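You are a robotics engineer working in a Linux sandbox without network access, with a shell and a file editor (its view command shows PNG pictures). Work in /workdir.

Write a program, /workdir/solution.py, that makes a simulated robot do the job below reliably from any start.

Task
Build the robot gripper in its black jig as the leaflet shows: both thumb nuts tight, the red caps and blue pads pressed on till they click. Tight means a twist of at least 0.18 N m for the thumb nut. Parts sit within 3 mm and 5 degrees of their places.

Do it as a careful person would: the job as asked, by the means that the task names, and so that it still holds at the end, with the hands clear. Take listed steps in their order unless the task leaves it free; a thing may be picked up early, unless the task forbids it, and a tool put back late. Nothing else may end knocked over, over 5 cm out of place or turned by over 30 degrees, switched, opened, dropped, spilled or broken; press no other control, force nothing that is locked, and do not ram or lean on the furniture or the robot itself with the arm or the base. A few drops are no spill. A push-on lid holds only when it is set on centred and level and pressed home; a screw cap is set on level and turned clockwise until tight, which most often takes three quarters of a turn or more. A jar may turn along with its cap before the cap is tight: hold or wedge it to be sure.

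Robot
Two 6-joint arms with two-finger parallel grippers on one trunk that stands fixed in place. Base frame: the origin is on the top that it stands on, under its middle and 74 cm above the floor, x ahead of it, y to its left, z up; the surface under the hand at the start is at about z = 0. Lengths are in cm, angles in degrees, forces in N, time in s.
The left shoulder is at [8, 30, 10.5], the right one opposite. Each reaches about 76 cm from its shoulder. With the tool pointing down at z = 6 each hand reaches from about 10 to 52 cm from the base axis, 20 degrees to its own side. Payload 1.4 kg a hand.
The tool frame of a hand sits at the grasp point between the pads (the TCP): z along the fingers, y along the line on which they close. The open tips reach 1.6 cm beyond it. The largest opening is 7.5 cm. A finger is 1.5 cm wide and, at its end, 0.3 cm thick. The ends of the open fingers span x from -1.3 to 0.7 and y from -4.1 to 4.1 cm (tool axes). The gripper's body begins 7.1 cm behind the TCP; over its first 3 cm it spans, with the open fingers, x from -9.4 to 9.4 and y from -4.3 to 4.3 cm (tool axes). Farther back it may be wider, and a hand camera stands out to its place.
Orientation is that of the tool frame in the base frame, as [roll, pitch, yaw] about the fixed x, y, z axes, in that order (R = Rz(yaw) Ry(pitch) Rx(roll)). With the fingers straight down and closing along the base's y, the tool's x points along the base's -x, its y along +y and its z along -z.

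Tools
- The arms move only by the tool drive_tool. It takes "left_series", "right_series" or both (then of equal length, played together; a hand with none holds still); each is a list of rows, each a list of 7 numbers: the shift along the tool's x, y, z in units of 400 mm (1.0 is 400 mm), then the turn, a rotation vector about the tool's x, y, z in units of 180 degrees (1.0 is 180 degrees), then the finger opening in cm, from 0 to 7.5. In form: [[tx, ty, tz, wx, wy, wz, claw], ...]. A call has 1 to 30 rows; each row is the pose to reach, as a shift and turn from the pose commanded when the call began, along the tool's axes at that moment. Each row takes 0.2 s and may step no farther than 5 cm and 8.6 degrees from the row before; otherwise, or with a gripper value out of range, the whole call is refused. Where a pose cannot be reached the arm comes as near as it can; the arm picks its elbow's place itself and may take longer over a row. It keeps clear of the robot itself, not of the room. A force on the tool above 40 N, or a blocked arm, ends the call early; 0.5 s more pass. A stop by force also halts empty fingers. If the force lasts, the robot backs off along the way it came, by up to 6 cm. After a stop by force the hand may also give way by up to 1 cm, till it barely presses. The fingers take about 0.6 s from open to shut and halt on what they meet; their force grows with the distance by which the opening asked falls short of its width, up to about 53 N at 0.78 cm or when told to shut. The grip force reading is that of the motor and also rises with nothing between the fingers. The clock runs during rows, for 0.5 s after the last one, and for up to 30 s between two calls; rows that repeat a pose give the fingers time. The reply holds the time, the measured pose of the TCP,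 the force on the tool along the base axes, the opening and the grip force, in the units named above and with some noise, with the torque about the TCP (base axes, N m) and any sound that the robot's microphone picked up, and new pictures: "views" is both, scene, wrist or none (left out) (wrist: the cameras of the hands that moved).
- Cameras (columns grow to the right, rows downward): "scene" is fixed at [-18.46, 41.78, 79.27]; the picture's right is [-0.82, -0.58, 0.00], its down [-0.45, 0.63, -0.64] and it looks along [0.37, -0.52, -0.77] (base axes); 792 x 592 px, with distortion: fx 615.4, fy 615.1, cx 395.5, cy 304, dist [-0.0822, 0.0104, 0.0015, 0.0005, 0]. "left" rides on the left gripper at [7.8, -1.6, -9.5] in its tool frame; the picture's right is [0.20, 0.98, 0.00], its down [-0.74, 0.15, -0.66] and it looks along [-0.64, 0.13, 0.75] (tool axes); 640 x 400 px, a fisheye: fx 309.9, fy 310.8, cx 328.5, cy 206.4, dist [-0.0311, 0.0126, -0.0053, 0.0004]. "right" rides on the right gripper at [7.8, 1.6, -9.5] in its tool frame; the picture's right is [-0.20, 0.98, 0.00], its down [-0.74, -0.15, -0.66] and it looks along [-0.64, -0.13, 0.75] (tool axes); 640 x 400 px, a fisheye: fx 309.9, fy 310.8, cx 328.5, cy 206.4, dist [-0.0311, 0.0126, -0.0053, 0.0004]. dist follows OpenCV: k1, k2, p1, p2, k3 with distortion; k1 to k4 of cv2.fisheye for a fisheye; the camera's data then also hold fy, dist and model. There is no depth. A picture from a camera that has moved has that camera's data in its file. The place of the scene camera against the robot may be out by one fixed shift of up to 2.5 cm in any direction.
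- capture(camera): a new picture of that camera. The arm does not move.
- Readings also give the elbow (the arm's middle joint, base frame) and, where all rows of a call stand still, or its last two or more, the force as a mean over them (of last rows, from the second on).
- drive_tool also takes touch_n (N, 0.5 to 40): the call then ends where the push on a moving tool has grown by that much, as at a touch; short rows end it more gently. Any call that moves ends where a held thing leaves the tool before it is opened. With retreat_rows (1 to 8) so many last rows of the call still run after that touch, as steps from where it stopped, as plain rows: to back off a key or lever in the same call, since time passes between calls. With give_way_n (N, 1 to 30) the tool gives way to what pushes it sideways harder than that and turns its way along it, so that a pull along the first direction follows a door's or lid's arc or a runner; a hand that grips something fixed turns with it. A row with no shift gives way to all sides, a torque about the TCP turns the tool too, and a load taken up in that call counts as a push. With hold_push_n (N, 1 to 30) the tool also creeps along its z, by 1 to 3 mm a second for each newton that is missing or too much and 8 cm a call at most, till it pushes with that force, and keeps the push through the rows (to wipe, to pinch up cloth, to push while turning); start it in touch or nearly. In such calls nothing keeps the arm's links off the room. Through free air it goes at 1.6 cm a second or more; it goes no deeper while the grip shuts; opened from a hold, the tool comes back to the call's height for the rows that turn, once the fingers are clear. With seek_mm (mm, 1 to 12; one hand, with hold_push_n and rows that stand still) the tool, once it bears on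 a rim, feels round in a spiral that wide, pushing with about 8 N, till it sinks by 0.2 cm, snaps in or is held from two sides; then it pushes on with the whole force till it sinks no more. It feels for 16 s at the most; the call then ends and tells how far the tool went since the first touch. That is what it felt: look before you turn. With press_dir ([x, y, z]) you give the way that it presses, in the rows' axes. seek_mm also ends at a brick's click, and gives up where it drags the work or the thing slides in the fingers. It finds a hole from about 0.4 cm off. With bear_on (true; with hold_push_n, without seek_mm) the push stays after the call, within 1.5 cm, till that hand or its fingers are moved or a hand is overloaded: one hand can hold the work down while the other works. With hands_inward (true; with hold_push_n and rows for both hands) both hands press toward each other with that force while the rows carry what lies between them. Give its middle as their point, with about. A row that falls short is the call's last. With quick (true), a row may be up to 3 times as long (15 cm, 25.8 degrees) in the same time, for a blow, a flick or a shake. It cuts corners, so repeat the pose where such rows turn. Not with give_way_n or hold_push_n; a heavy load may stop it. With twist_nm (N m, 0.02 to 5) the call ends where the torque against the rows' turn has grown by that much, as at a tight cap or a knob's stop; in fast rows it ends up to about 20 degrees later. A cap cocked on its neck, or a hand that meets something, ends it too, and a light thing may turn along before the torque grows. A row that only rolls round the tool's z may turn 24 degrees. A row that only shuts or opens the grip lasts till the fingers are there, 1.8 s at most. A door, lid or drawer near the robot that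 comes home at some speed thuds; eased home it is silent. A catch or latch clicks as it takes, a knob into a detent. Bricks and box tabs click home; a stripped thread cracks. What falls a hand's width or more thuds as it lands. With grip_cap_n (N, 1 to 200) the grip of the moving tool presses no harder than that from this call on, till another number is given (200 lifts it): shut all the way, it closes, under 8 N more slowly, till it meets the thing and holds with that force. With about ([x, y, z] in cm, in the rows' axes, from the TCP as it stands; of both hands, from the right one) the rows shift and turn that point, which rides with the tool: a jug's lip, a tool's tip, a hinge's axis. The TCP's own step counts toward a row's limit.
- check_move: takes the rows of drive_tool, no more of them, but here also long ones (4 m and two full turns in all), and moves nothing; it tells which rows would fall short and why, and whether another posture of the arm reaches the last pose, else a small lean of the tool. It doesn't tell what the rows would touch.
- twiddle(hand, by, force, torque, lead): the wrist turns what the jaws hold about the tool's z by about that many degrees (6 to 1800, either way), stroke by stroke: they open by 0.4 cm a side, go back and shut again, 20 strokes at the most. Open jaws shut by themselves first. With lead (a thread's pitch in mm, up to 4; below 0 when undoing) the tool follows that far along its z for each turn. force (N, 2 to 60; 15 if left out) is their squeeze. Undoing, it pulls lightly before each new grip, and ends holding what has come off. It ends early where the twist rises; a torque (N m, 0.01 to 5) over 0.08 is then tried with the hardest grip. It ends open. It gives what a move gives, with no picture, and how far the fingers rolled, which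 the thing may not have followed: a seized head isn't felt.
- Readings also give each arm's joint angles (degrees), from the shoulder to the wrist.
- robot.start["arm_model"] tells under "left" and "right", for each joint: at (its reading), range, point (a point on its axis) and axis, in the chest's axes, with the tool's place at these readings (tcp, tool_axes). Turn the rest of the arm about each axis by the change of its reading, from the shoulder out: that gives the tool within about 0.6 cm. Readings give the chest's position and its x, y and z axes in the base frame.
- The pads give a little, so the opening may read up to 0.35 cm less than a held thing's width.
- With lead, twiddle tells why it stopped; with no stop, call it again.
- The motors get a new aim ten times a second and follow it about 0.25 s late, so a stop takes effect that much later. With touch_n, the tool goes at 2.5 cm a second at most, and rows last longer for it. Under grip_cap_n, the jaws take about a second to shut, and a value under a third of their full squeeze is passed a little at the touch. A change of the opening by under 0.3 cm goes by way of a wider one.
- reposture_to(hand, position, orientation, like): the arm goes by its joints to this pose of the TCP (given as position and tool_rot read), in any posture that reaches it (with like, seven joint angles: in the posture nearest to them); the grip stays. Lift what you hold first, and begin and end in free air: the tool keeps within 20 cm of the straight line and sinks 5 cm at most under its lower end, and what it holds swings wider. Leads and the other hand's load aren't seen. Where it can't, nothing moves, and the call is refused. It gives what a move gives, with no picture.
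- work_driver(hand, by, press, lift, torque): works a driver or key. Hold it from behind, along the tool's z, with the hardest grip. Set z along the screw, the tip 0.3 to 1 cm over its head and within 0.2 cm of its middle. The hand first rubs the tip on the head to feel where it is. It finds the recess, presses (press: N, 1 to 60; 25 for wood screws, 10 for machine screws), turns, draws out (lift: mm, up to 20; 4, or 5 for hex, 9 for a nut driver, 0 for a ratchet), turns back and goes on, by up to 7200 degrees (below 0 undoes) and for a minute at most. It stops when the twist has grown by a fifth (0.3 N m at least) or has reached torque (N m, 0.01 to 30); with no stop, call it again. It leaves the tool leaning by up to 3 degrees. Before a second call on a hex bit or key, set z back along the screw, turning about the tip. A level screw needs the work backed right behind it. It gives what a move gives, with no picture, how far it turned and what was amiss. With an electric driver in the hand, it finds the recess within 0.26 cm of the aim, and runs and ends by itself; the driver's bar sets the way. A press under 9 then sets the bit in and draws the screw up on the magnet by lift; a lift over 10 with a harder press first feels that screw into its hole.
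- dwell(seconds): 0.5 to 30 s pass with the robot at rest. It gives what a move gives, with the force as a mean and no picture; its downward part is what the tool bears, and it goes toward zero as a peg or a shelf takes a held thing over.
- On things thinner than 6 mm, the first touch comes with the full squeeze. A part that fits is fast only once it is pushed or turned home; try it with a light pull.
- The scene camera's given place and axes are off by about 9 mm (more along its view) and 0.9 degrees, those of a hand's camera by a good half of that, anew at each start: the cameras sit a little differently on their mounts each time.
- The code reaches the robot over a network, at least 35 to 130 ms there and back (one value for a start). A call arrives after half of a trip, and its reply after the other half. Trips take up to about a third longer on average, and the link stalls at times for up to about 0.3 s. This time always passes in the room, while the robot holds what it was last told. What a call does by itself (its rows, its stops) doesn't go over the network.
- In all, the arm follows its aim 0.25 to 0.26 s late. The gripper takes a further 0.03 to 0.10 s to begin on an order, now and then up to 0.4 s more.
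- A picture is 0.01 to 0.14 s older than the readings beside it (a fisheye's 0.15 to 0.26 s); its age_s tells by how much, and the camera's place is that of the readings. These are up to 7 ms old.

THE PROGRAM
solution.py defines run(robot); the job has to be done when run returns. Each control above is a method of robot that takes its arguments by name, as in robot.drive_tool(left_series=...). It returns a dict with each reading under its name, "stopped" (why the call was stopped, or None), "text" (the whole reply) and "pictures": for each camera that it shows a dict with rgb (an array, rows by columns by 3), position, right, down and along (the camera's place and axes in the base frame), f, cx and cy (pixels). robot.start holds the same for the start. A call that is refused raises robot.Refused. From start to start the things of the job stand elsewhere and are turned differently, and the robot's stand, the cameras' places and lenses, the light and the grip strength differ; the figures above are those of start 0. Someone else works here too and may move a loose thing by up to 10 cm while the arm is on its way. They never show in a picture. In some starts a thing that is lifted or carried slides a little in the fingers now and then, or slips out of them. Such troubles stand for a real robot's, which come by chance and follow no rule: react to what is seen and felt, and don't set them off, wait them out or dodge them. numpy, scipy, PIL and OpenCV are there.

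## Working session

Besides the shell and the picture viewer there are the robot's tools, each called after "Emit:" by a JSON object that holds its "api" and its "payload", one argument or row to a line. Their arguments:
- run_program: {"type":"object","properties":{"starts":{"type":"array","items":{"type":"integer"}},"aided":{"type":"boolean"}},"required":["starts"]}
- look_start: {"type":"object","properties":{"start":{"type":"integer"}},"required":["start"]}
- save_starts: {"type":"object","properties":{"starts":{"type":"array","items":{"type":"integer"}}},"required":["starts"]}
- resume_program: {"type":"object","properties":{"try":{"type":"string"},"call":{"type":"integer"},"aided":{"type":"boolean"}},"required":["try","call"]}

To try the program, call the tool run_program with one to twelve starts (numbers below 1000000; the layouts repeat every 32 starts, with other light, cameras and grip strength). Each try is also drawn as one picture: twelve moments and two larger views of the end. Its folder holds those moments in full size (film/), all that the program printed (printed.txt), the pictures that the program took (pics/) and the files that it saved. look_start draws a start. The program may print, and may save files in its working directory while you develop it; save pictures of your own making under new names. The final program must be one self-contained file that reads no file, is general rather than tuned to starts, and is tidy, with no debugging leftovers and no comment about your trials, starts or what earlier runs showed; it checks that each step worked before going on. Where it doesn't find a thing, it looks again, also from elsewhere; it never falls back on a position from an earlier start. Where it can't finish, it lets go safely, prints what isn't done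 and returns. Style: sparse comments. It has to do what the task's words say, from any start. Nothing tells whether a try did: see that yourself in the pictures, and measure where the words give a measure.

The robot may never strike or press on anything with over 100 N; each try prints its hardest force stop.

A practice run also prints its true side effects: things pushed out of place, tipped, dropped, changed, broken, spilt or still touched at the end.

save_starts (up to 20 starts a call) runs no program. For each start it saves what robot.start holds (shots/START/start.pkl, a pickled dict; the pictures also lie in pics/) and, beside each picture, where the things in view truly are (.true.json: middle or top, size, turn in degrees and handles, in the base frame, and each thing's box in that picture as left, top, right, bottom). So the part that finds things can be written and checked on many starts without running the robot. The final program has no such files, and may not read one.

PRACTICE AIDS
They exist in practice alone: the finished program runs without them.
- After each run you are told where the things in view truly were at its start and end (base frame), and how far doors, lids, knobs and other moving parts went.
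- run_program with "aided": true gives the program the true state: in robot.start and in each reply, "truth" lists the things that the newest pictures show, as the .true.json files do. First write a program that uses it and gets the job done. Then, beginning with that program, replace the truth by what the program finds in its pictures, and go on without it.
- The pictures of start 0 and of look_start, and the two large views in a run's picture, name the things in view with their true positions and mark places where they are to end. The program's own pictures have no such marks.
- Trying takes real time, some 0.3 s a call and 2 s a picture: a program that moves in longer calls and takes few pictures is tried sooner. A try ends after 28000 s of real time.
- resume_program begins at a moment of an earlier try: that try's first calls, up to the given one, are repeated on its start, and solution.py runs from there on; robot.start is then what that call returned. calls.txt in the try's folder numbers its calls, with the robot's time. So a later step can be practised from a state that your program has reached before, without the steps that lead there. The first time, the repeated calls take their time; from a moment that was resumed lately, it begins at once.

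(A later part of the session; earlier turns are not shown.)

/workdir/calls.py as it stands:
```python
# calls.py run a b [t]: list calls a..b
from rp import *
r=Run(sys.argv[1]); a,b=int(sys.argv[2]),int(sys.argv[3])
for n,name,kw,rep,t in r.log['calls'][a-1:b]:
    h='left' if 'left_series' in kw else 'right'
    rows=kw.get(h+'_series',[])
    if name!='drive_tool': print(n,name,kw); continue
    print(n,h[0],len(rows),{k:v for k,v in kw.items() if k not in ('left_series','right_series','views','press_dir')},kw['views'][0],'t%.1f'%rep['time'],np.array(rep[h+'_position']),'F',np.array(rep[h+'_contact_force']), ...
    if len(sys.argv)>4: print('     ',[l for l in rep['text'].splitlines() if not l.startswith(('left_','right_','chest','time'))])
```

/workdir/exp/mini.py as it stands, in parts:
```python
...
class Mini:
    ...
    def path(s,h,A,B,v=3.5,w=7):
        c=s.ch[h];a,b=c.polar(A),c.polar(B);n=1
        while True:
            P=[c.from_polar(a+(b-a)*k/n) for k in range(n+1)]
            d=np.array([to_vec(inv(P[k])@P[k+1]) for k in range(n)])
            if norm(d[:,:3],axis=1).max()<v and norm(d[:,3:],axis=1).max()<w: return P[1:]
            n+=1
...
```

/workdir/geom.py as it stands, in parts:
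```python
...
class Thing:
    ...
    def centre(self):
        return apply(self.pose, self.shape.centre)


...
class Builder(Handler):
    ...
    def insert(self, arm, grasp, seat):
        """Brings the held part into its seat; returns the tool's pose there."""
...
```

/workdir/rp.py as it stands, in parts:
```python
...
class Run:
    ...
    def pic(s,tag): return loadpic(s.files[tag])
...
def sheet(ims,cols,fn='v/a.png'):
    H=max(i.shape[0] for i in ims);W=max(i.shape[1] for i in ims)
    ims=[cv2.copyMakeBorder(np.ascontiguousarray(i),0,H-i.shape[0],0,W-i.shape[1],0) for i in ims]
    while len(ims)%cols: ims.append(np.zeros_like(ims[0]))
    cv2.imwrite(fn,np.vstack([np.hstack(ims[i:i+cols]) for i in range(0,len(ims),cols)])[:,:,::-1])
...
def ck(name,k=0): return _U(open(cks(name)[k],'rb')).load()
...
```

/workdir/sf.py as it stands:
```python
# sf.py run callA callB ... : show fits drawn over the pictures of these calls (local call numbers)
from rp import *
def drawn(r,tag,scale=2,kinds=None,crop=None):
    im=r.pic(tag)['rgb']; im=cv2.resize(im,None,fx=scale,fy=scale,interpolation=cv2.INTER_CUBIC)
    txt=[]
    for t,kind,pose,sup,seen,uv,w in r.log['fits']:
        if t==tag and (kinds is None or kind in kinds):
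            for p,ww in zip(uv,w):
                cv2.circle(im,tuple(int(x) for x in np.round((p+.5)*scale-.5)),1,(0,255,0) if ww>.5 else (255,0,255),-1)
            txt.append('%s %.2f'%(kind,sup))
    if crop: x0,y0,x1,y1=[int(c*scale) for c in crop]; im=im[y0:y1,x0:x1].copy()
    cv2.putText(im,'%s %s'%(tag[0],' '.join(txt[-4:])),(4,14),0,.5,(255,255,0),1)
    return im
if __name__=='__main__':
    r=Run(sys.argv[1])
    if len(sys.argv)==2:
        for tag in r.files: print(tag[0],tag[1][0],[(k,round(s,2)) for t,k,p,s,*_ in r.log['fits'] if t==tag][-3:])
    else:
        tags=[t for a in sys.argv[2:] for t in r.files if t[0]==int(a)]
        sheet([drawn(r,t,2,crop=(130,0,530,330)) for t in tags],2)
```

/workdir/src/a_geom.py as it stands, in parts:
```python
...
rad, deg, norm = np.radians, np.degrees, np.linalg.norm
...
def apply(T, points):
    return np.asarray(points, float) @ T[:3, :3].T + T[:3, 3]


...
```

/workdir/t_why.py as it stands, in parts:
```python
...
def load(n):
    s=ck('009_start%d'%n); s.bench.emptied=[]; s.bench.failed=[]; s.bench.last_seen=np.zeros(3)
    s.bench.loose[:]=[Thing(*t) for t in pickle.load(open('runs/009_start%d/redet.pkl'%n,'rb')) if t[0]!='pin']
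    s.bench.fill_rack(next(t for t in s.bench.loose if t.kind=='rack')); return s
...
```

View /workdir/v/a.png

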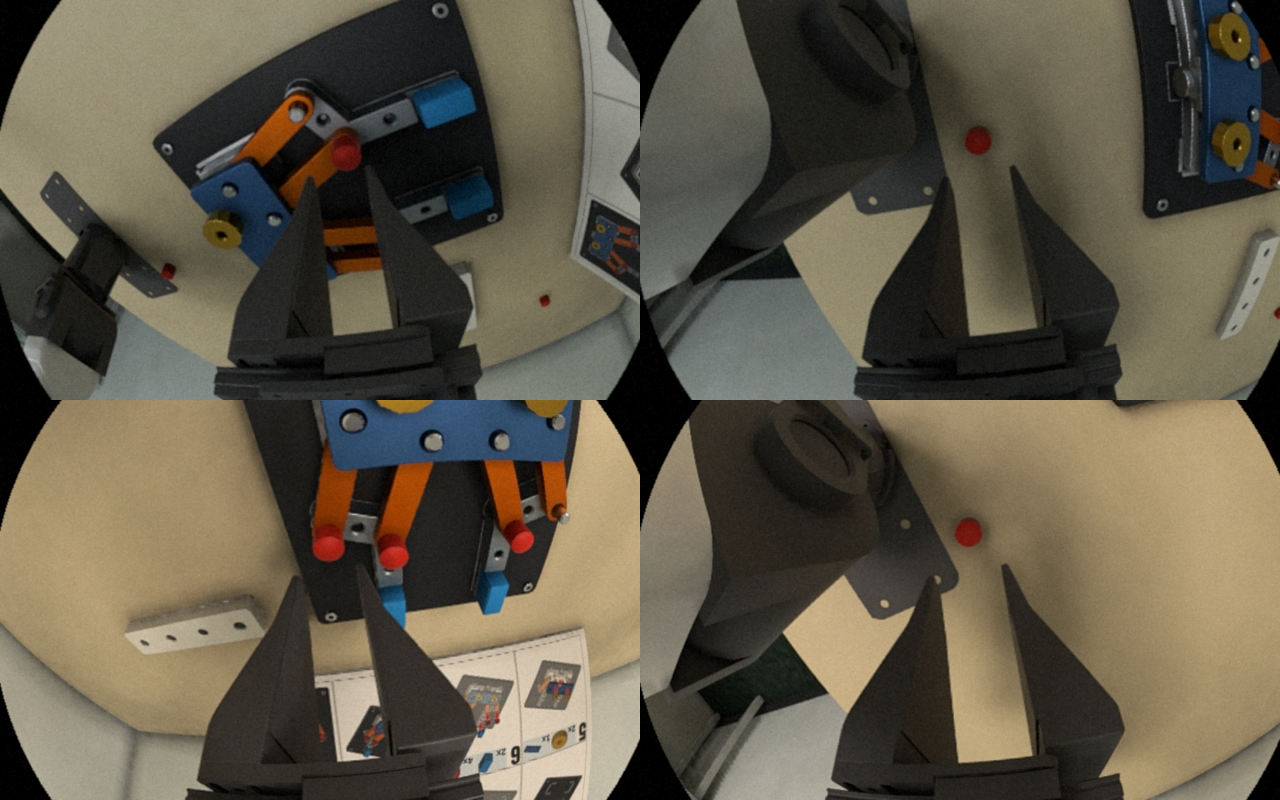

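```bash
cd /workdir; tail -12 runs/018_start13/dbg.txt | cut -c1-330; python calls.py 018_start13 698 724; ls runs/018_start13 | grep -v ck_; python - <<'EOF'
from rp import *
r=Run('018_start13')
last=None
for n,nm,kw,rep,t in r.log['calls']:
    for x in rep.get('truth') or []:
        if 'cap' in x['name'] and (n<60 or n>690):
            p=np.round(x.get('middle',x.get('top')),1)
            if p[0]>40 or p[1]<-35: 
                if last is None or norm(p-last)>0.1: print(n,x['name'],p,{k:v for k,v in x.items() if k not in('name','middle','box')})
                last=p
EOF
```

```text
pad right p0 r0 s0 w1.5 [30. -3.] seen 0.76 0.85 touch 0.01 width 1.43 held 0.83 0.84 [ 0.01 -0.06 -0.06] jig 0.82 creep [-0.02 -0.03 -0.01] 4/0.0 [-0.04 -0.01  0.01] heard: snap jig 0.82 check 0.81 0.81 41 [ 0.03 -0.02  0.45]  @574
pad right p0 r0 s0 w3.0 [11. 11.] seen 0.76 0.84 touch -0.04 width 2.94
  put down [12. 12.] held 0.84 0.85 [ 0.03 -0.06  0.26]
pad right p8 r0 s0 w1.5 [12. 12.] seen 0.76 0.85 touch -0.03 width 1.43 held 0.84 0.84 [-0.02 -0.08 -0.26] jig 0.82 creep [-0.04  0.03  0.06] 4/0.0 [-0.05 -0.03 -0.01] heard: snap jig 0.84 check 0.83 0.82 40 [ 0.04  0.03 -0.04]  @619
cap right p0 r0 s0 w1.5 [34. -9.] seen 0.75 0.83 touch 0.03 width 1.38 held 0.84 0.85 [ 0.03 -0.01  0.04] jig 0.81 creep [ 0.05  0.02 -0.01] 4/0.0 [0.01 0.04 0.04]  12/0.0 [-0.05 -0.02 -0.18] heard: snap jig 0.81 check 0.76 0.76 27 [-0.05  0.01 -0.03]  @645
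cap right p0 r0 s0 w1.5 [ 25. -19.] seen 0.75 0.84 touch 0.01 width 1.38 held 0.83 0.83 [ 0.04 -0.01  0.03] jig 0.84 creep [0.06 0.04 0.13] creep [0.02 0.01 0.25] 4/0.0 [-0.03  0.06  0.  ]  12/0.0 [-0.06 -0.06 -0.21] heard: snap jig 0.84 check 0.76 0.77 27 [-0.01  0.01 -0.  ]  @671
cap right p8 r0 s0 w1.5 [-1. 12.] seen 0.58 0.84 touch -0.08 width 1.38 held 0.80 0.83 [-0.07 -0.08 -0.07] jig 0.85 creep [-0.05  0.05  0.2 ] creep [0.   0.01 0.16] 4/0.0 [0.02 0.04 0.04]  12/0.0 [-0.02  0.01 -0.13] heard: snap jig 0.84 check 0.75 0.76 28 [-0.02 -0.03 -0.03]  @700
cap right p0 r20 s0 w1.5 [26. 28.] TROUBLE the cap is not where it was
cap right p8 r20 s0 w1.5 [26. 28.] TROUBLE the cap is not where it was
cap right p30 r20 s0 w1.5 [26. 28.] seen 0.75 0.84 touch 0.04 width 0.00 TROUBLE the jaws missed the cap
cap right p15 r20 s0 w1.5 [26. 28.] TROUBLE the cap is not where it was TROUBLE no cap is to be found TROUBLE no cap is to be found TROUBLE no cap is to be found TROUBLE no cap is to be found TROUBLE no cap is to be found TROUBLE no cap is to be found TROUBLE no cap is to be found TROUBLE no cap is to be found TROUBLE no cap is 
RESULT GAVE UP ('cap', 3) no cap is to be found
698 r 1 {} n t1347.6 [ 33.55 -20.42   5.16] F [-1.3 -0.7  0.7] w 1.38 3.1s 
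699 r 2 {} n t1348.8 [ 33.52 -20.37   4.76] F [-0.8  1.2  0.6] w 2.4 2.3s 
700 r 6 {} w t1350.7 [ 33.56 -20.38   8.29] F [-0.4 -0.3 -0.1] w 2.4 2.6s 
701 r 19 {} w t1357.8 [ 59.74 -41.27   6.64] F [-6.9  1.7 -2.4] w 3.08 3.7s 
702 r 13 {} w t1362.6 [ 51.   -48.57  13.83] F [ 1.2 -0.9  0.8] w 7.51 3.7s 
703 r 15 {} w t1367.9 [ 59.68 -41.25   7.29] F [1.4 0.  0.3] w 3.16 3.2s 
704 r 12 {} w t1372.8 [ 47.64 -46.27  13.78] F [ 1.4 -0.8  1.9] w 7.51 3.9s 
705 r 9 {} w t1376.4 [ 58.23 -42.96   6.44] F [ 3.  -1.7  0.1] w 3.16 2.9s 
706 r 3 {} n t1377.7 [ 60.1  -41.68   6.13] F [ 6.  -3.5  2. ] w 3.16 0.9s 
707 r 1 {} n t1378.5 [ 59.83 -41.82   5.24] F [ 0.2 -0.3  1.5] w 3.16 0.6s 
708 r 1 {} n t1379.4 [ 59.78 -41.92   5.17] F [-0.6  1.5 -0.1] w 3.16 0.5s 
709 r 2 {} n t1380.4 [ 60.74 -41.48   3.09] F [-3.2  1.1  0.1] w 3.16 0.7s 
710 r 1 {} n t1381.2 [ 60.92 -41.51   3.5 ] F [0.5 0.1 0.1] w 3.16 0.6s 
711 r 5 {'hold_push_n': 3} n t1382.8 [ 61.01 -41.49   3.03] F [-0.1 -0.5  2.8] w 3.16 1.0s 
712 r 1 {} n t1383.7 [ 61.   -41.49   3.06] F [-3.5  0.7  0.4] w 3.16 0.5s 
713 r 1 {} n t1384.5 [ 61.02 -41.44   3.09] F [-2.2 -0.8  1.7] w 3.16 0.6s 
714 r 1 {} n t1385.3 [ 61.04 -41.04   3.04] F [-8.1  2.6 -0.7] w 3.16 0.5s 
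715 r 1 {} n t1386.1 [ 60.97 -41.03   3.15] F [ 0.7 -1.  -1.9] w 3.16 0.8s 
716 r 1 {} n t1386.9 [ 60.96 -40.98   3.13] F [ 1.  -0.4 -0.4] w 3.16 0.5s 
717 r 1 {} n t1387.8 [ 60.92 -40.99   3.17] F [-2.3  0.9 -0.8] w 1.97 0.6s 
718 r 2 {} n t1389.1 [ 61.18 -40.96   4.19] F [-0.5  0.1  0.4] w 0.0 0.9s 
719 r 2 {} n t1390.3 [ 61.02 -40.93   3.67] F [-3.   0.5 -0.5] w 3.1 0.8s 
720 r 1 {} n t1391.1 [ 61.05 -40.95   4.43] F [-5.3  1.9 -1.1] w 3.1 0.6s 
721 r 4 {} n t1392.5 [ 58.07 -42.99   5.64] F [ 8.2 -3.3  1.1] w 3.1 0.9s 
722 r 10 {} w t1397.8 [ 59.35 -41.75   6.63] F [-7.2  2.9 -1.5] w 3.1 3.9s 
723 r 11 {} w t1402.2 [ 50.86 -47.39  13.08] F [ 2.7 -0.5  1. ] w 7.51 3.1s 
724 r 6 {} w t1404.2 [ 51.39 -44.72  12.73] F [-2.1  0.2 -2.6] w 7.51 2.2s 
calls.txt
dbg.txt
film
film.png
log.pkl
pics
printed.txt
solution.pyTraceback (most recent call last):
  File "<stdin>", line 7, in <module>
    return _wrapfunc(a, 'round', decimals=decimals, out=out)
    return _wrapit(obj, method, *args, **kwds)
    result = getattr(arr, method)(*args, **kwds)
TypeError: unsupported operand type(s) for *: 'NoneType' and 'float'
```

```bash
cd /workdir; cat src/b_cam.py src/c_edges.py; cat t_why.py
```

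```text
# ---------------------------------------------------------------- cameras

class Lens:
    def __init__(self, picture):
        self.f = np.array([picture["f"], picture["fy"]])
        self.c = np.array([picture["cx"], picture["cy"]])
        self.k = np.asarray(picture["dist"], float)
        self.fisheye = picture["model"] == "fisheye"
        self.size = picture["rgb"].shape[1::-1]

    def project(self, p):
        x, y, z = p[..., 0], p[..., 1], p[..., 2]
        k = self.k
        if self.fisheye:
            r = np.hypot(x, y) + 1e-9
            t = np.minimum(np.arctan2(r, z), 1.6)
            s = t * t
            g = t * (1 + s * (k[0] + s * (k[1] + s * (k[2] + s * k[3])))) / r
            return np.stack([x * g, y * g], -1) * self.f + self.c
        z = np.maximum(z, 1e-3)
        x, y = x / z, y / z
        s = np.minimum(x * x + y * y, 1.5)
        g = 1 + s * (k[0] + s * (k[1] + s * k[4]))
        return np.stack([x * g + 2 * k[2] * x * y + k[3] * (s + 2 * x * x),
                         y * g + 2 * k[3] * x * y + k[2] * (s + 2 * y * y)], -1) * self.f + self.c

    def shows(self, uv, margin=4):
        ok = (uv > margin).all(-1) & (uv < np.array(self.size) - 1 - margin).all(-1)
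        return ok & (norm(uv - self.c, axis=-1) < 312 - margin) if self.fisheye else ok

    def rays(self, pixels):
        pixels = np.asarray(pixels, float)
        K = np.array([[self.f[0], 0, self.c[0]], [0, self.f[1], self.c[1]], [0, 0, 1]])
        undo = cv2.fisheye.undistortPoints if self.fisheye else cv2.undistortPoints
        xy = undo(pixels.reshape(-1, 1, 2), K, self.k).reshape(pixels.shape)
        d = np.concatenate([xy, np.ones_like(xy[..., :1])], -1)
        return d / norm(d, axis=-1, keepdims=True)


def camera_pose(position, right, along):
    T = shift(*position)
    T[:3, :3] = Rotation.from_matrix(np.array([right, np.cross(along, right), along], float).T).as_matrix()
    return T


def camera_mount(side):
    return camera_pose((7.8, -1.6 * side, -9.4), (0.2028 * side, 0.9792, 0), (-0.6433, 0.1333 * side, 0.7539))


def read_pose(reply, hand):
    T = shift(*reply[hand + "_position"])
    T[:3, :3] = Rotation.from_euler("xyz", reply[hand + "_tool_rot"], degrees=True).as_matrix()
    return T


def sample(image, pixels):
    p = pixels.reshape(-1, 2).astype(np.float32)
    n = len(p)
    p = np.vstack([p, np.zeros((-n % 512, 2), np.float32)]).reshape(-1, 512, 2)
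    out = cv2.remap(image, p, None, cv2.INTER_LINEAR, borderMode=cv2.BORDER_REPLICATE)
    return out.reshape(-1, *image.shape[2:])[:n].reshape(pixels.shape[:-1] + image.shape[2:])


# ---------------------------------------------------------------- shapes and their outlines

PAD = 64
ANY, DARK, BRIGHT, LINE = 0, 1, -1, 2   # what lies inside an edge; LINE is a thin bright mark


def arc(centre, r, a0=0.0, a1=360.0, n=20):
    return np.asarray(centre) + r * heading(np.linspace(a0, a1, n, endpoint=a1 - a0 < 360)).T


def rounded(x0, x1, y0, y1, r):
    corners = (x1 - r, y1 - r), (x0 + r, y1 - r), (x0 + r, y0 + r), (x1 - r, y0 + r)
    return np.vstack([arc(c, r, 90 * i, 90 * i + 90, 5 if r else 1) for i, c in enumerate(corners)])


def stadium(a, b, r):
    way = deg(np.arctan2(b[1] - a[1], b[0] - a[0]))
    return np.vstack([arc(b, r, way - 90, way + 90, 11), arc(a, r, way + 90, way + 270, 11)])


def lifted(outline, z):
    return np.c_[outline, np.full(len(outline), float(z))]


class Shape:
    """Convex solids and surface marks, with points sampled along their edges."""

    def __init__(self, step=0.2):
        self.step = step
        self.solids, self.corners, self.rows = [], [], []

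    def edge(self, a, b, na, nb, kind, crease):
        length = norm(b - a)
        n = max(1, int(length / self.step + 0.37))
        for t in (np.arange(n) + 0.5) / n:
            self.rows.append([*(a + t * (b - a)), *((b - a) / length), *na, *nb,
                              kind, crease, length / n / 0.2, len(self.solids)])

    def hull(self, points, kind=ANY, crease=True, drawn=True):
        hull = ConvexHull(points)
        p, normals = hull.points, hull.equations[:, :3]
        edges = {}
        for i, face in enumerate(hull.simplices):
            for k, j in enumerate(hull.neighbors[i]):
                if i < j and normals[i] @ normals[j] < 0.9999:
                    edges[tuple(sorted(np.delete(face, k)))] = normals[i], normals[j]
        for (a, b), (na, nb) in sorted(edges.items()) if drawn else ():
            self.edge(p[a], p[b], na, nb, kind, crease and na @ nb < 0.5)
        self.solids.append(np.unique(hull.equations.round(5), axis=0))
        self.corners.append(p[hull.vertices])
        return self

    def prism(self, outline, z0, z1, **how):
        return self.hull(np.vstack([lifted(outline, z0), lifted(outline, z1)]), **how)

    def post(self, centre, r, z0, z1, taper=0.0, **how):
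        rings = [lifted(arc(centre, r), z0), lifted(arc(centre, r), z1 - taper)]
        return self.hull(np.vstack(rings + [lifted(arc(centre, r - taper), z1)] * (taper > 0)), **how)

    def mark(self, outline, z, kind=ANY, closed=True, plane=np.eye(4)):
        p, up = apply(plane, lifted(outline, z)), plane[:3, 2]
        for a, b in zip(p, np.roll(p, -1, 0)) if closed else zip(p, p[1:]):
            self.edge(a, b, np.cross(b - a, up) / norm(b - a), up, kind, 2)
        return self

    def done(self):
        r = np.array(self.rows).reshape(-1, 16)
        keep = np.ones(len(r), bool)
        for i, planes in enumerate(self.solids):
            for a, b in ((r[:, 6:9], r[:, 9:12]), (r[:, 9:12], r[:, 6:9])):
                inside = ((r[:, :3] + 0.06 * a - 0.03 * b) @ planes[:, :3].T + planes[:, 3] < 0).all(1)
                keep &= ~inside | (r[:, 15] == i) | (r[:, 13] == 2)
        r = r[keep]
        self.p, self.t, self.na, self.nb = r[:, :3], r[:, 3:6], r[:, 6:9], r[:, 9:12]
        self.kind, self.crease, self.weight = r[:, 12], r[:, 13], r[:, 14]
        self.planes = np.vstack(self.solids)
        self.starts = np.cumsum([0] + [len(s) for s in self.solids[:-1]])
        self.points = np.vstack(self.corners)
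        self.centre = (self.points.min(0) + self.points.max(0)) / 2
        self.radius = norm(self.points - self.centre, axis=1).max()
        return self

    def distance(self, points):
        """A lower bound of each point's distance from the shape; below zero inside it."""
        return np.maximum.reduceat(points @ self.planes[:, :3].T + self.planes[:, 3], self.starts, 1).min(1)

    def hides(self, eye, points, grow=-0.02):
        """Which of the points this shape hides from the eye (both in its own frame)."""
        at_eye = self.planes[:, :3] @ eye + self.planes[:, 3] - grow
        at_point = points @ self.planes[:, :3].T + self.planes[:, 3] - grow
        cross = at_eye / (at_eye - at_point + 1e-12)
        enter = np.where(at_eye > 0, np.where(at_point > 0, 2.0, cross), 0.0)
        leave = np.where((at_eye <= 0) & (at_point > 0), cross, 1.0)
        return (np.maximum.reduceat(enter, self.starts, 1) < np.minimum.reduceat(leave, self.starts, 1)).any(1)


class Picture:
    def __init__(self, picture):
        self.rgb = picture["rgb"]
        self.lens = Lens(picture)
        self.given = camera_pose(picture["position"], picture["right"], picture["along"])
        mix = np.array([[0.33, 0.45, 0.22], [0.9, -0.9, 0.0], [0.45, 0.45, -0.9]], np.float32)
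        self.colour = cv2.transform(cv2.GaussianBlur(self.rgb.astype(np.float32), (0, 0), 0.6), mix)
        self.maps = None

    def edge_maps(self):
        """How much of an edge each pixel lies on or beside, for twelve directions."""
        if self.maps is None:
            scale = np.sqrt(self.colour[..., :1] / 100 + 0.2) * 8
            gx, gy = (cv2.Sobel(self.colour, -1, *d) / scale for d in ((1, 0), (0, 1)))
            xx, xy, yy = (cv2.GaussianBlur((a * b).sum(2), (0, 0), 0.8) for a, b in ((gx, gx), (gx, gy), (gy, gy)))
            strength = np.maximum(((xx - yy) ** 2 + 4 * xy ** 2) ** 0.25 - 1.5, 0)
            strength /= strength + 4
            double = np.arctan2(2 * xy, xx - yy)
            self.maps = np.zeros((12, strength.shape[0] + 2 * PAD, strength.shape[1] + 2 * PAD), np.float32)
            for k in range(12):
                m = strength * np.maximum(np.cos(double - np.float32(k * np.pi / 6)), 0) ** 2
                self.maps[k, PAD:-PAD, PAD:-PAD] = cv2.GaussianBlur(cv2.dilate(m, np.ones((2, 2))), (0, 0), 1.0)
        return self.maps


class Trace:
    """The edges of a shape that a picture should show, and the picture's edges near them.

    `pose` and the poses of the `blockers` (shape, pose, margin) are in the camera's frame.
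    """

    def __init__(self, picture, shape, pose, blockers=(), every=1):
        self.picture = picture
        eye = inv(pose)[:3, 3]
        sight = eye - shape.p
        fa, fb = (shape.na * sight).sum(1), (shape.nb * sight).sum(1)
        rim = (fa * fb < 0) & (shape.crease < 2)
        drawn = rim | (shape.crease == 1) & (fa > 0) & (fb > 0) | (shape.crease == 2) & (fb > 0)
        i = np.flatnonzero(drawn)[::every]
        self.whole = shape.weight[i].sum()
        i = i[picture.lens.shows(picture.lens.project(apply(pose, shape.p[i])))]
        i = i[~shape.hides(eye, shape.p[i])]
        for other, place, margin in blockers:
            back = inv(place)
            i = i[~other.hides(back[:3, 3], apply(back @ pose, shape.p[i]), margin)]
        self.index, self.p, self.weight, self.rim = i, shape.p[i], shape.weight[i], rim[i]
        mark = shape.crease[i] == 2
        self.kind = np.where(self.rim | mark, shape.kind[i], ANY)
        self.uv = self.pixels(pose)
        along = picture.lens.project(apply(pose, self.p + 0.01 * shape.t[i])) - self.uv
        self.along = along / (norm(along, axis=1, keepdims=True) + 1e-9)
        self.normal = self.along[:, ::-1] * (1, -1)
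        out = shape.na[i] + shape.nb[i] * ~mark[:, None]
        out = picture.lens.project(apply(pose, self.p + 0.01 * out)) - self.uv
        self.normal *= np.where((out * self.normal).sum(1) < 0, -1, 1)[:, None]
        self.ways = np.round(np.arctan2(self.normal[:, 1], self.normal[:, 0]) * 12 / np.pi).astype(int) % 12
        self.weight = self.weight * np.clip(norm(along, axis=1) * 100 * norm(sight[i], axis=1)
                                            / picture.lens.f[0], 0, 1)

    def pixels(self, pose):
        return self.picture.lens.project(apply(pose, self.p))

    def slide(self, reach):
        """The shift in the picture that lays the outline best on edges, and its score."""
        maps = self.picture.edge_maps()
        total = np.zeros((2 * reach + 1, 2 * reach + 1), np.float32)
        for k, (u, v), w in zip(self.ways, np.round(self.uv + 0.5).astype(int) + PAD, self.weight.astype(np.float32)):
            total += w * maps[k, v - reach:v + reach + 1, u - reach:u + reach + 1]
        v, u = np.unravel_index(total.argmax(), total.shape)
        return np.array([u - reach, v - reach], float), total[v, u] / (self.weight.sum() + 1)

    def scores(self, uv):
        """How well the outline lies on edges for each set of pixels."""
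        u, v = np.moveaxis(np.clip(np.round(uv + 0.5), -PAD, self.picture.lens.size).astype(int) + PAD, -1, 0)
        return self.picture.edge_maps()[self.ways, v, u] @ self.weight / (self.weight.sum() + 1)

    def profile(self, reach):
        """Edge strength at whole pixels along each normal."""
        s = np.arange(-reach - 2, reach + 3)
        at = self.uv[:, None] + s[:, None] * self.normal[:, None]
        c = sum(sample(self.picture.colour, at + k * self.along[:, None]) for k in (-1.2, 0, 1.2)) / 3
        slope = (c[:, 3:-1] - c[:, 1:-3]) / 2
        light = c[..., 0]
        ridge = light[:, 2:-2] - np.maximum(light[:, :-4], light[:, 4:]) / 2 - (light[:, :-4] + light[:, 4:]) / 4
        kind = self.kind[:, None]
        strength = np.where(kind == ANY, norm(slope, axis=2), np.where(kind == LINE, ridge, slope[..., 0] * kind))
        return strength, np.sqrt(light[:, 2:-2] / 100 + 0.2)

    def search(self, reach):
        strength, scale = self.profile(reach + 1)
        a, b, c = strength[:, :-2], strength[:, 1:-1], strength[:, 2:]
        peak = np.where((b > a) & (b >= c), b / scale[:, 1:-1], 0)
        place = np.arange(-reach, reach + 1) + 0.5 * (a - c) / np.minimum(a - 2 * b + c, -1e-6)
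        best = np.argsort(-peak, axis=1)[:, :4]
        self.offsets = np.clip(np.take_along_axis(place, best, 1), -reach - 1, reach + 1)
        peak = np.maximum(np.take_along_axis(peak, best, 1) - 1.5, 0)
        self.strengths = peak / (peak + 5) * np.sqrt(peak / (peak[:, :1] + 1e-6))
        return self

    def moved(self, pose):
        return ((self.pixels(pose) - self.uv) * self.normal).sum(1)

    def match(self, moved, spread):
        """Each point's distance to its likely edge, and how likely that edge is."""
        gap = self.offsets - moved[:, None]
        like = self.strengths * np.exp(-0.5 * (gap / spread) ** 2)
        total = like.sum(1)
        return (like * gap).sum(1) / (total + 1e-9), total / (total + 0.15)

    def support(self, pose):
        """The share of the outline in view that lies on an edge of the picture."""
        return float(self.weight @ self.match(self.moved(pose), 0.8)[1] / (self.weight.sum() + 1e-9))


class Fit:
    """A shape's pose in a camera's frame, refined on the picture's edges.

    `prior` and `info` are inverse covariances of a small move in the shape's own frame.
    """

    def __init__(self, picture, shape, pose, prior, blockers=(), reaches=(6, 3), mean=None):
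        mean = pose if mean is None else mean
        steps = np.diag([0.01, 0.01, 0.01, 0.1, 0.1, 0.1])
        self.info, self.support, self.seen, self.pose = np.zeros((6, 6)), 0.0, 0.0, pose
        for reach in reaches:
            trace = Trace(picture, shape, pose, blockers)
            self.whole = trace.whole + 1e-9
            if len(trace.p) < 6:
                return
            trace.search(reach)
            J = np.stack([trace.moved(pose @ from_vec(d)) / d.sum() for d in steps], 1)
            for spread in np.geomspace(reach / 2, max(0.7, reach / 6), 6):
                gap, trust = trace.match(trace.moved(pose), spread)
                w = trace.weight * trust * 0.5 / max(1.0, spread)
                self.info = J.T @ (J * w[:, None])
                pull = J.T @ (w * gap) - prior @ to_vec(inv(mean) @ pose)
                pose = pose @ from_vec(np.linalg.solve(self.info + prior, pull))
        self.pose, self.support, self.seen = pose, trace.support(pose), trace.weight.sum()


def sure(*sigmas):
    return np.diag(1 / np.square(np.array(sigmas, float)))


def panned(picture, pose, uv, step):
    """The pose after a turn about the camera that moves pixel uv by step."""
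    a, b = picture.lens.rays([uv, uv + step])
    return from_vec(np.r_[0, 0, 0, deg(np.cross(a, b))]) @ pose
from rp import *
def load(n):
    s=ck('009_start%d'%n); s.bench.emptied=[]; s.bench.failed=[]; s.bench.last_seen=np.zeros(3)
    s.bench.loose[:]=[Thing(*t) for t in pickle.load(open('runs/009_start%d/redet.pkl'%n,'rb')) if t[0]!='pin']
    s.bench.fill_rack(next(t for t in s.bench.loose if t.kind=='rack')); return s
def why(arm,tool,opening,but):
    q, above = arm.solve(tool, -99), arm.solve(backed(tool,HOVER,False), -99)
    sl=min(arm.chain.slack(q),arm.chain.slack(above))
    if sl<2.5: return sl-2.5,'ik%.0f'%sl
    around=arm.surroundings(arm.other.rest); r={}
    for j in (q,above):
        balls=arm.balls(j,opening); own,hand,moving=balls[:7],balls[13:],balls[2:]
        for k,v in (('bounds',(arm.bench.BOUNDS.distance(moving[:,:3])-moving[:,3])),('leaf',(arm.bench.leaflet.shape.distance(apply(inv(arm.bench.leaflet.pose),moving[:,:3]))-moving[:,3])),('around',(cdist(moving[:,:3],around[:,:3])-moving[:,3:]-around[:,3]).min(1)),('self',(cdist(hand[:,:3],own[:,:3])-hand[:,3:]-own[:,3]).min(1)),('table',.8+(balls[12:25,2]-balls[12:25,3]))):
            r[k]=min(r.get(k,(9,0)),(v.min(),v.argmin()))
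    r['gap']=.52+gap_to(arm.bench.near(tool[:3,3],14,but)+[arm.bench.jig],jaw_shape(round(opening,1)),tool),0
    k=min(r,key=r.get); return 100+r[k][0],'%s%.1f/%d'%(k,*r[k])
if __name__=='__main__':
  for n in map(int,sys.argv[1:]):
    s=load(n); print(n,'leaflet',s.bench.leaflet.pose[:2,3],yaw_of(s.bench.leaflet.pose).round(),'feet',[a.foot[:2] for a in s.arms],'pole',s.cal.stand[:2,3])
    for th in s.bench.loose:
        if th.kind=='rack' or any(to_take(a,g,th.pose,[th]) for g in grasps(th.kind) for a in s.arms): continue
        out=[]
        for g in grasps(th.kind,True):
            for a in s.arms:
                b=to_take(a,g,th.pose,[th],0.6)
                if b: out.append((round(b[0]+g.cost,1),a.name[0],g.width,g.pitch,g.roll,g.skew))
            if len(out)>=20: break
        print('  ',th.kind,th.centre[:2].round(1),yaw_of(th.pose).round(),len(out),[str(o).replace('np.float64','') for o in sorted(out)[:1]])
        for a in s.arms if not out else ():
            b=max((why(a,tw@g.tool,g.wide,[th])+(g.width,g.pitch,g.roll,g.skew) for g in grasps(th.kind,True) if g.wide<=7.5 for tw in twins(th.kind,th.pose)))
            d=th.centre-a.foot; print('     ',a.name,'r%.1f'%norm(d[:2]),'rel%.0f'%wrap(yaw_of(th.pose)-deg(np.arctan2(d[1],d[0])),180),b[1:])
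```

```bash
cd /workdir; python - <<'EOF'
from rp import *
r=Run('018_start13')
print([x for x in r.log['calls'][704][3]['truth']][:2])
for n,nm,kw,rep,t in r.log['calls']:
    if n in (701,703,705,722,723,724) or n<25:
        print(n,[(x['name'],[v for k,v in x.items() if k in ('middle','top','place','position','at')]) for x in rep.get('truth') or [] if 'cap' in x['name']])
from sf import drawn
sheet([r.pic(t)['rgb'] for t in r.files if t[0] in (701,702,705,722,723,724)],2)
EOF
```

```text
[{'name': 'gripper palm', 'centre': [27.2, -14.0, 2.9], 'size': [11.6, 5.8, 4.1], 'yaw': -91.0, 'tilt': 0, 'foot_top_z': [0.8, 4.9]}, {'name': 'left gripper finger', 'centre': [37.7, -8.7, 2.5], 'size': [4.9, 9.7, 3.3], 'yaw': -90.0, 'tilt': 0, 'foot_top_z': [0.8, 4.1]}]
1 [('pin cap', []), ('pin cap', [])]
2 [('pin cap', []), ('pin cap', [])]
3 [('pin cap', []), ('pin cap', [])]
4 [('pin cap', []), ('pin cap', [])]
5 [('pin cap', []), ('pin cap', [])]
6 [('pin cap', []), ('pin cap', [])]
7 [('pin cap', []), ('pin cap', [])]
8 [('pin cap', []), ('pin cap', [])]
9 [('pin cap', []), ('pin cap', [])]
10 [('pin cap', []), ('pin cap', [])]
11 [('pin cap', []), ('pin cap', [])]
12 [('pin cap', []), ('pin cap', [])]
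13 [('pin cap', []), ('pin cap', [])]
14 [('pin cap', []), ('pin cap', [])]
15 [('pin cap', []), ('pin cap', [])]
16 [('pin cap', []), ('pin cap', [])]
17 [('pin cap', []), ('pin cap', [])]
18 [('pin cap', []), ('pin cap', [])]
19 [('pin cap', []), ('pin cap', [])]
20 [('pin cap', []), ('pin cap', [])]
21 [('pin cap', []), ('pin cap', [])]
22 [('pin cap', [])]
23 [('pin cap', []), ('pin cap', [])]
24 [('pin cap', [])]
701 [('pin cap', []), ('pin cap', [])]
703 [('pin cap', []), ('pin cap', [])]
705 [('pin cap', []), ('pin cap', [])]
722 [('pin cap', []), ('pin cap', [])]
723 [('pin cap', []), ('pin cap', [])]
724 [('pin cap', []), ('pin cap', [])]
```

View /workdir/v/a.png

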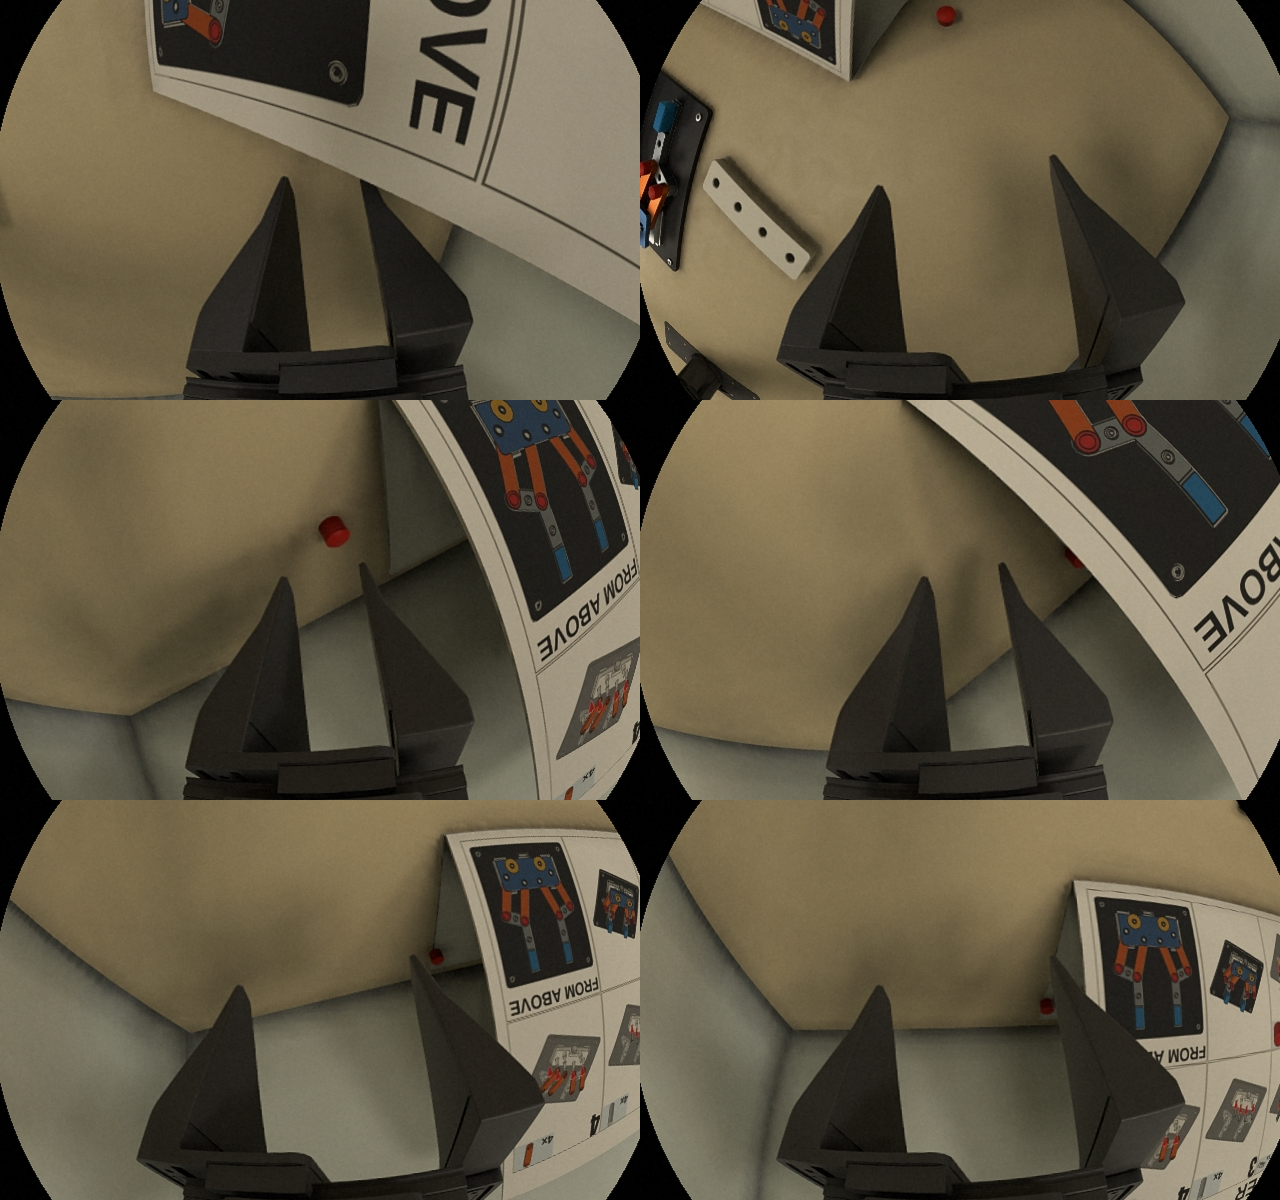

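```bash
cd /workdir; python - <<'EOF'
from rp import *
r=Run('018_start13')
last=None
for n,nm,kw,rep,t in r.log['calls']:
    cur=[(x['centre'],x['tilt']) for x in rep.get('truth') or [] if 'cap' in x['name'] and x['centre'][0]>48]
    if cur and cur!=last: print(n,cur); last=cur
print([ (x['name'],x['centre'],x['size'],x['yaw']) for x in r.log['calls'][723][3]['truth'] if 'leaf' in x['name'] or 'jig' in x['name']])
s=ck('018_start13',-1); print(s.bench.leaflet.pose, s.bench.leaflet.quality,[ (t.kind,t.centre) for t in s.bench.loose], [a.foot for a in s.arms])
import json
for f in glob.glob('shots/13/pics/*.true.json')[:1]:
    d=json.load(open(f)); d=d if isinstance(d,list) else d.get('things',d)
    for x in d: print(x['name'],x.get('centre'),x.get('size'),x.get('yaw'))
EOF
cat runs/017_start13/dbg.txt | tail -5 | cut -c1-300
```

```text
[]
[[ 1.    0.03  0.    1.8 ]
 [-0.03  1.    0.   20.6 ]
 [ 0.    0.    1.    0.  ]
 [ 0.    0.    0.    1.  ]] 0.6036180191534735 [('cap', array([26.31, 28.32,  0.65])), ('rack', array([19.64,  4.57,  0.8 ]))] [array([-44.07, -27.07,  10.12]), array([ 15.89, -25.85,  10.03])]
gripper palm [18.4, 1.5, 2.1] [11.6, 5.8, 4.1] -168.0
left gripper finger [22.4, 12.9, 1.7] [4.9, 9.7, 3.3] -80.0
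right gripper finger [36.5, 5.0, 1.7] [4.9, 9.7, 3.3] 149.0
pivot pin [38.7, -28.3, 2.1] [0.8, 0.8, 3.3] -99.0
finger link [20.3, -18.6, 0.5] [1.6, 7.8, 1.0] 21.0
pivot pin [38.1, -31.9, 2.1] [0.8, 0.8, 3.3] -99.0
finger link [29.2, -42.3, 0.5] [1.6, 7.8, 1.0] 161.0
pivot pin [37.5, -35.4, 2.1] [0.8, 0.8, 3.3] -99.0
finger link [44.2, -43.5, 0.5] [1.6, 7.8, 1.0] -15.0
pivot pin [37.0, -39.0, 2.1] [0.8, 0.8, 3.3] -99.0
finger link [49.3, -16.1, 0.5] [1.6, 7.8, 1.0] 14.0
palm cover [54.1, 16.4, 0.4] [11.6, 5.0, 0.8] 34.0
thumb nut [36.8, 30.2, 0.8] [2.6, 2.6, 1.5] 117.0
finger pad [44.0, -25.0, 1.0] [1.5, 3.0, 2.0] 82.0
pin cap [44.8, -13.4, 0.7] [1.5, 1.5, 1.4] -168.0
pin cap [24.5, -47.7, 0.7] [1.5, 1.5, 1.4] 1.0
pad right p-8 r0 s0 w1.5 [11. 11.] seen 0.75 0.84 touch 0.59 TROUBLE a fingertip landed on something
pad right p-8 r0 s0 w1.5 [11. 11.] seen 0.76 0.84 touch 0.59 TROUBLE a fingertip landed on something
pad right p15 r0 s0 w1.5 [11. 11.] seen 0.75 0.84 TROUBLE the pad lies otherwise than was thought
pad right p-8 r0 s0 w1.5 [11. 11.] seen 0.76 0.84 touch 0.62 TROUBLE a fingertip landed on something
RESULT GAVE UP ('pad', 0) a fingertip landed on something
```

```bash
cd /workdir; python - <<'EOF'
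from rp import *
for nm in ('009_start13','017_start13','018_start13'):
    try:
        for k in (0,5,10,-1):
            s=ck(nm,k); print(nm,k,[ (t.centre[:2].round(1).tolist(),round(t.quality,2)) for t in s.bench.loose if t.kind=='cap'])
    except Exception as e: print(nm,e)
# all part positions in all runs' first maps
import matplotlib
EOF
python - <<'EOF'
import sys; sys.path.insert(0,'/workdir')
from rp import *
im=np.full((700,1100,3),255,np.uint8); P=lambda p:(int(550+10*p[0]),int(350-10*p[1]))
col={'cap':(255,0,0),'pad':(0,100,255),'nut':(200,170,0),'link':(255,130,0)}
for d in sorted(glob.glob('runs/009_*')+glob.glob('runs/01[78]_*')):
    try: s=ck(os.path.basename(d),0)
    except Exception as e: continue
    for t in s.bench.loose:
        if t.quality>.5 and t.kind!='pin': cv2.circle(im,P(t.centre),4 if t.kind in col else 6,col.get(t.kind,(90,90,90)),-1 if t.kind in col else 1)
    L=s.bench.leaflet
    if L.quality>.4: cv2.polylines(im,[np.array([P(p) for p in apply(L.pose,[(-21,0,0),(21,0,0),(21,15,0),(-21,15,0)])])],True,(0,160,0),1)
    for a in s.arms: cv2.drawMarker(im,P(a.foot),(0,0,0),0,10)
cv2.imwrite('v/a.png',im[:,:,::-1])
EOF
```

```text
009_start13 list index out of range
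017_start13 0 [([-0.7, 11.6], np.float64(0.65)), ([26.3, 28.3], np.float64(0.66)), ([25.3, -18.6], np.float64(0.73)), ([33.8, -8.6], np.float64(0.69))]
017_start13 5 [([-0.7, 11.6], np.float64(0.65)), ([26.3, 28.3], np.float64(0.66)), ([25.3, -18.6], np.float64(0.73)), ([33.8, -8.6], np.float64(0.69))]
017_start13 10 [([-0.7, 11.6], np.float64(0.65)), ([25.3, -18.6], np.float64(0.73)), ([33.8, -8.6], np.float64(0.69)), ([26.4, 28.2], np.float64(0.7))]
017_start13 -1 [([25.3, -18.6], np.float64(0.73)), ([33.8, -8.6], np.float64(0.69)), ([26.4, 28.2], np.float64(0.7)), ([-0.7, 11.6], np.float64(0.75))]
018_start13 0 [([-0.7, 11.6], np.float64(0.62)), ([25.1, -18.7], np.float64(0.65)), ([33.7, -8.8], np.float64(0.71)), ([26.3, 28.2], np.float64(0.65))]
018_start13 5 [([-0.7, 11.6], np.float64(0.62)), ([33.7, -8.8], np.float64(0.71)), ([26.3, 28.2], np.float64(0.65)), ([25.2, -18.6], np.float64(0.68))]
018_start13 10 [([-0.7, 11.6], np.float64(0.62)), ([33.7, -8.8], np.float64(0.71)), ([25.2, -18.7], np.float64(0.72)), ([26.3, 28.3], np.float64(0.7))]
018_start13 -1 [([26.3, 28.3], np.float64(0.7))]Traceback (most recent call last):
  File "<stdin>", line 8, in <module>
ModuleNotFoundError: No module named 'matplotlib'
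```

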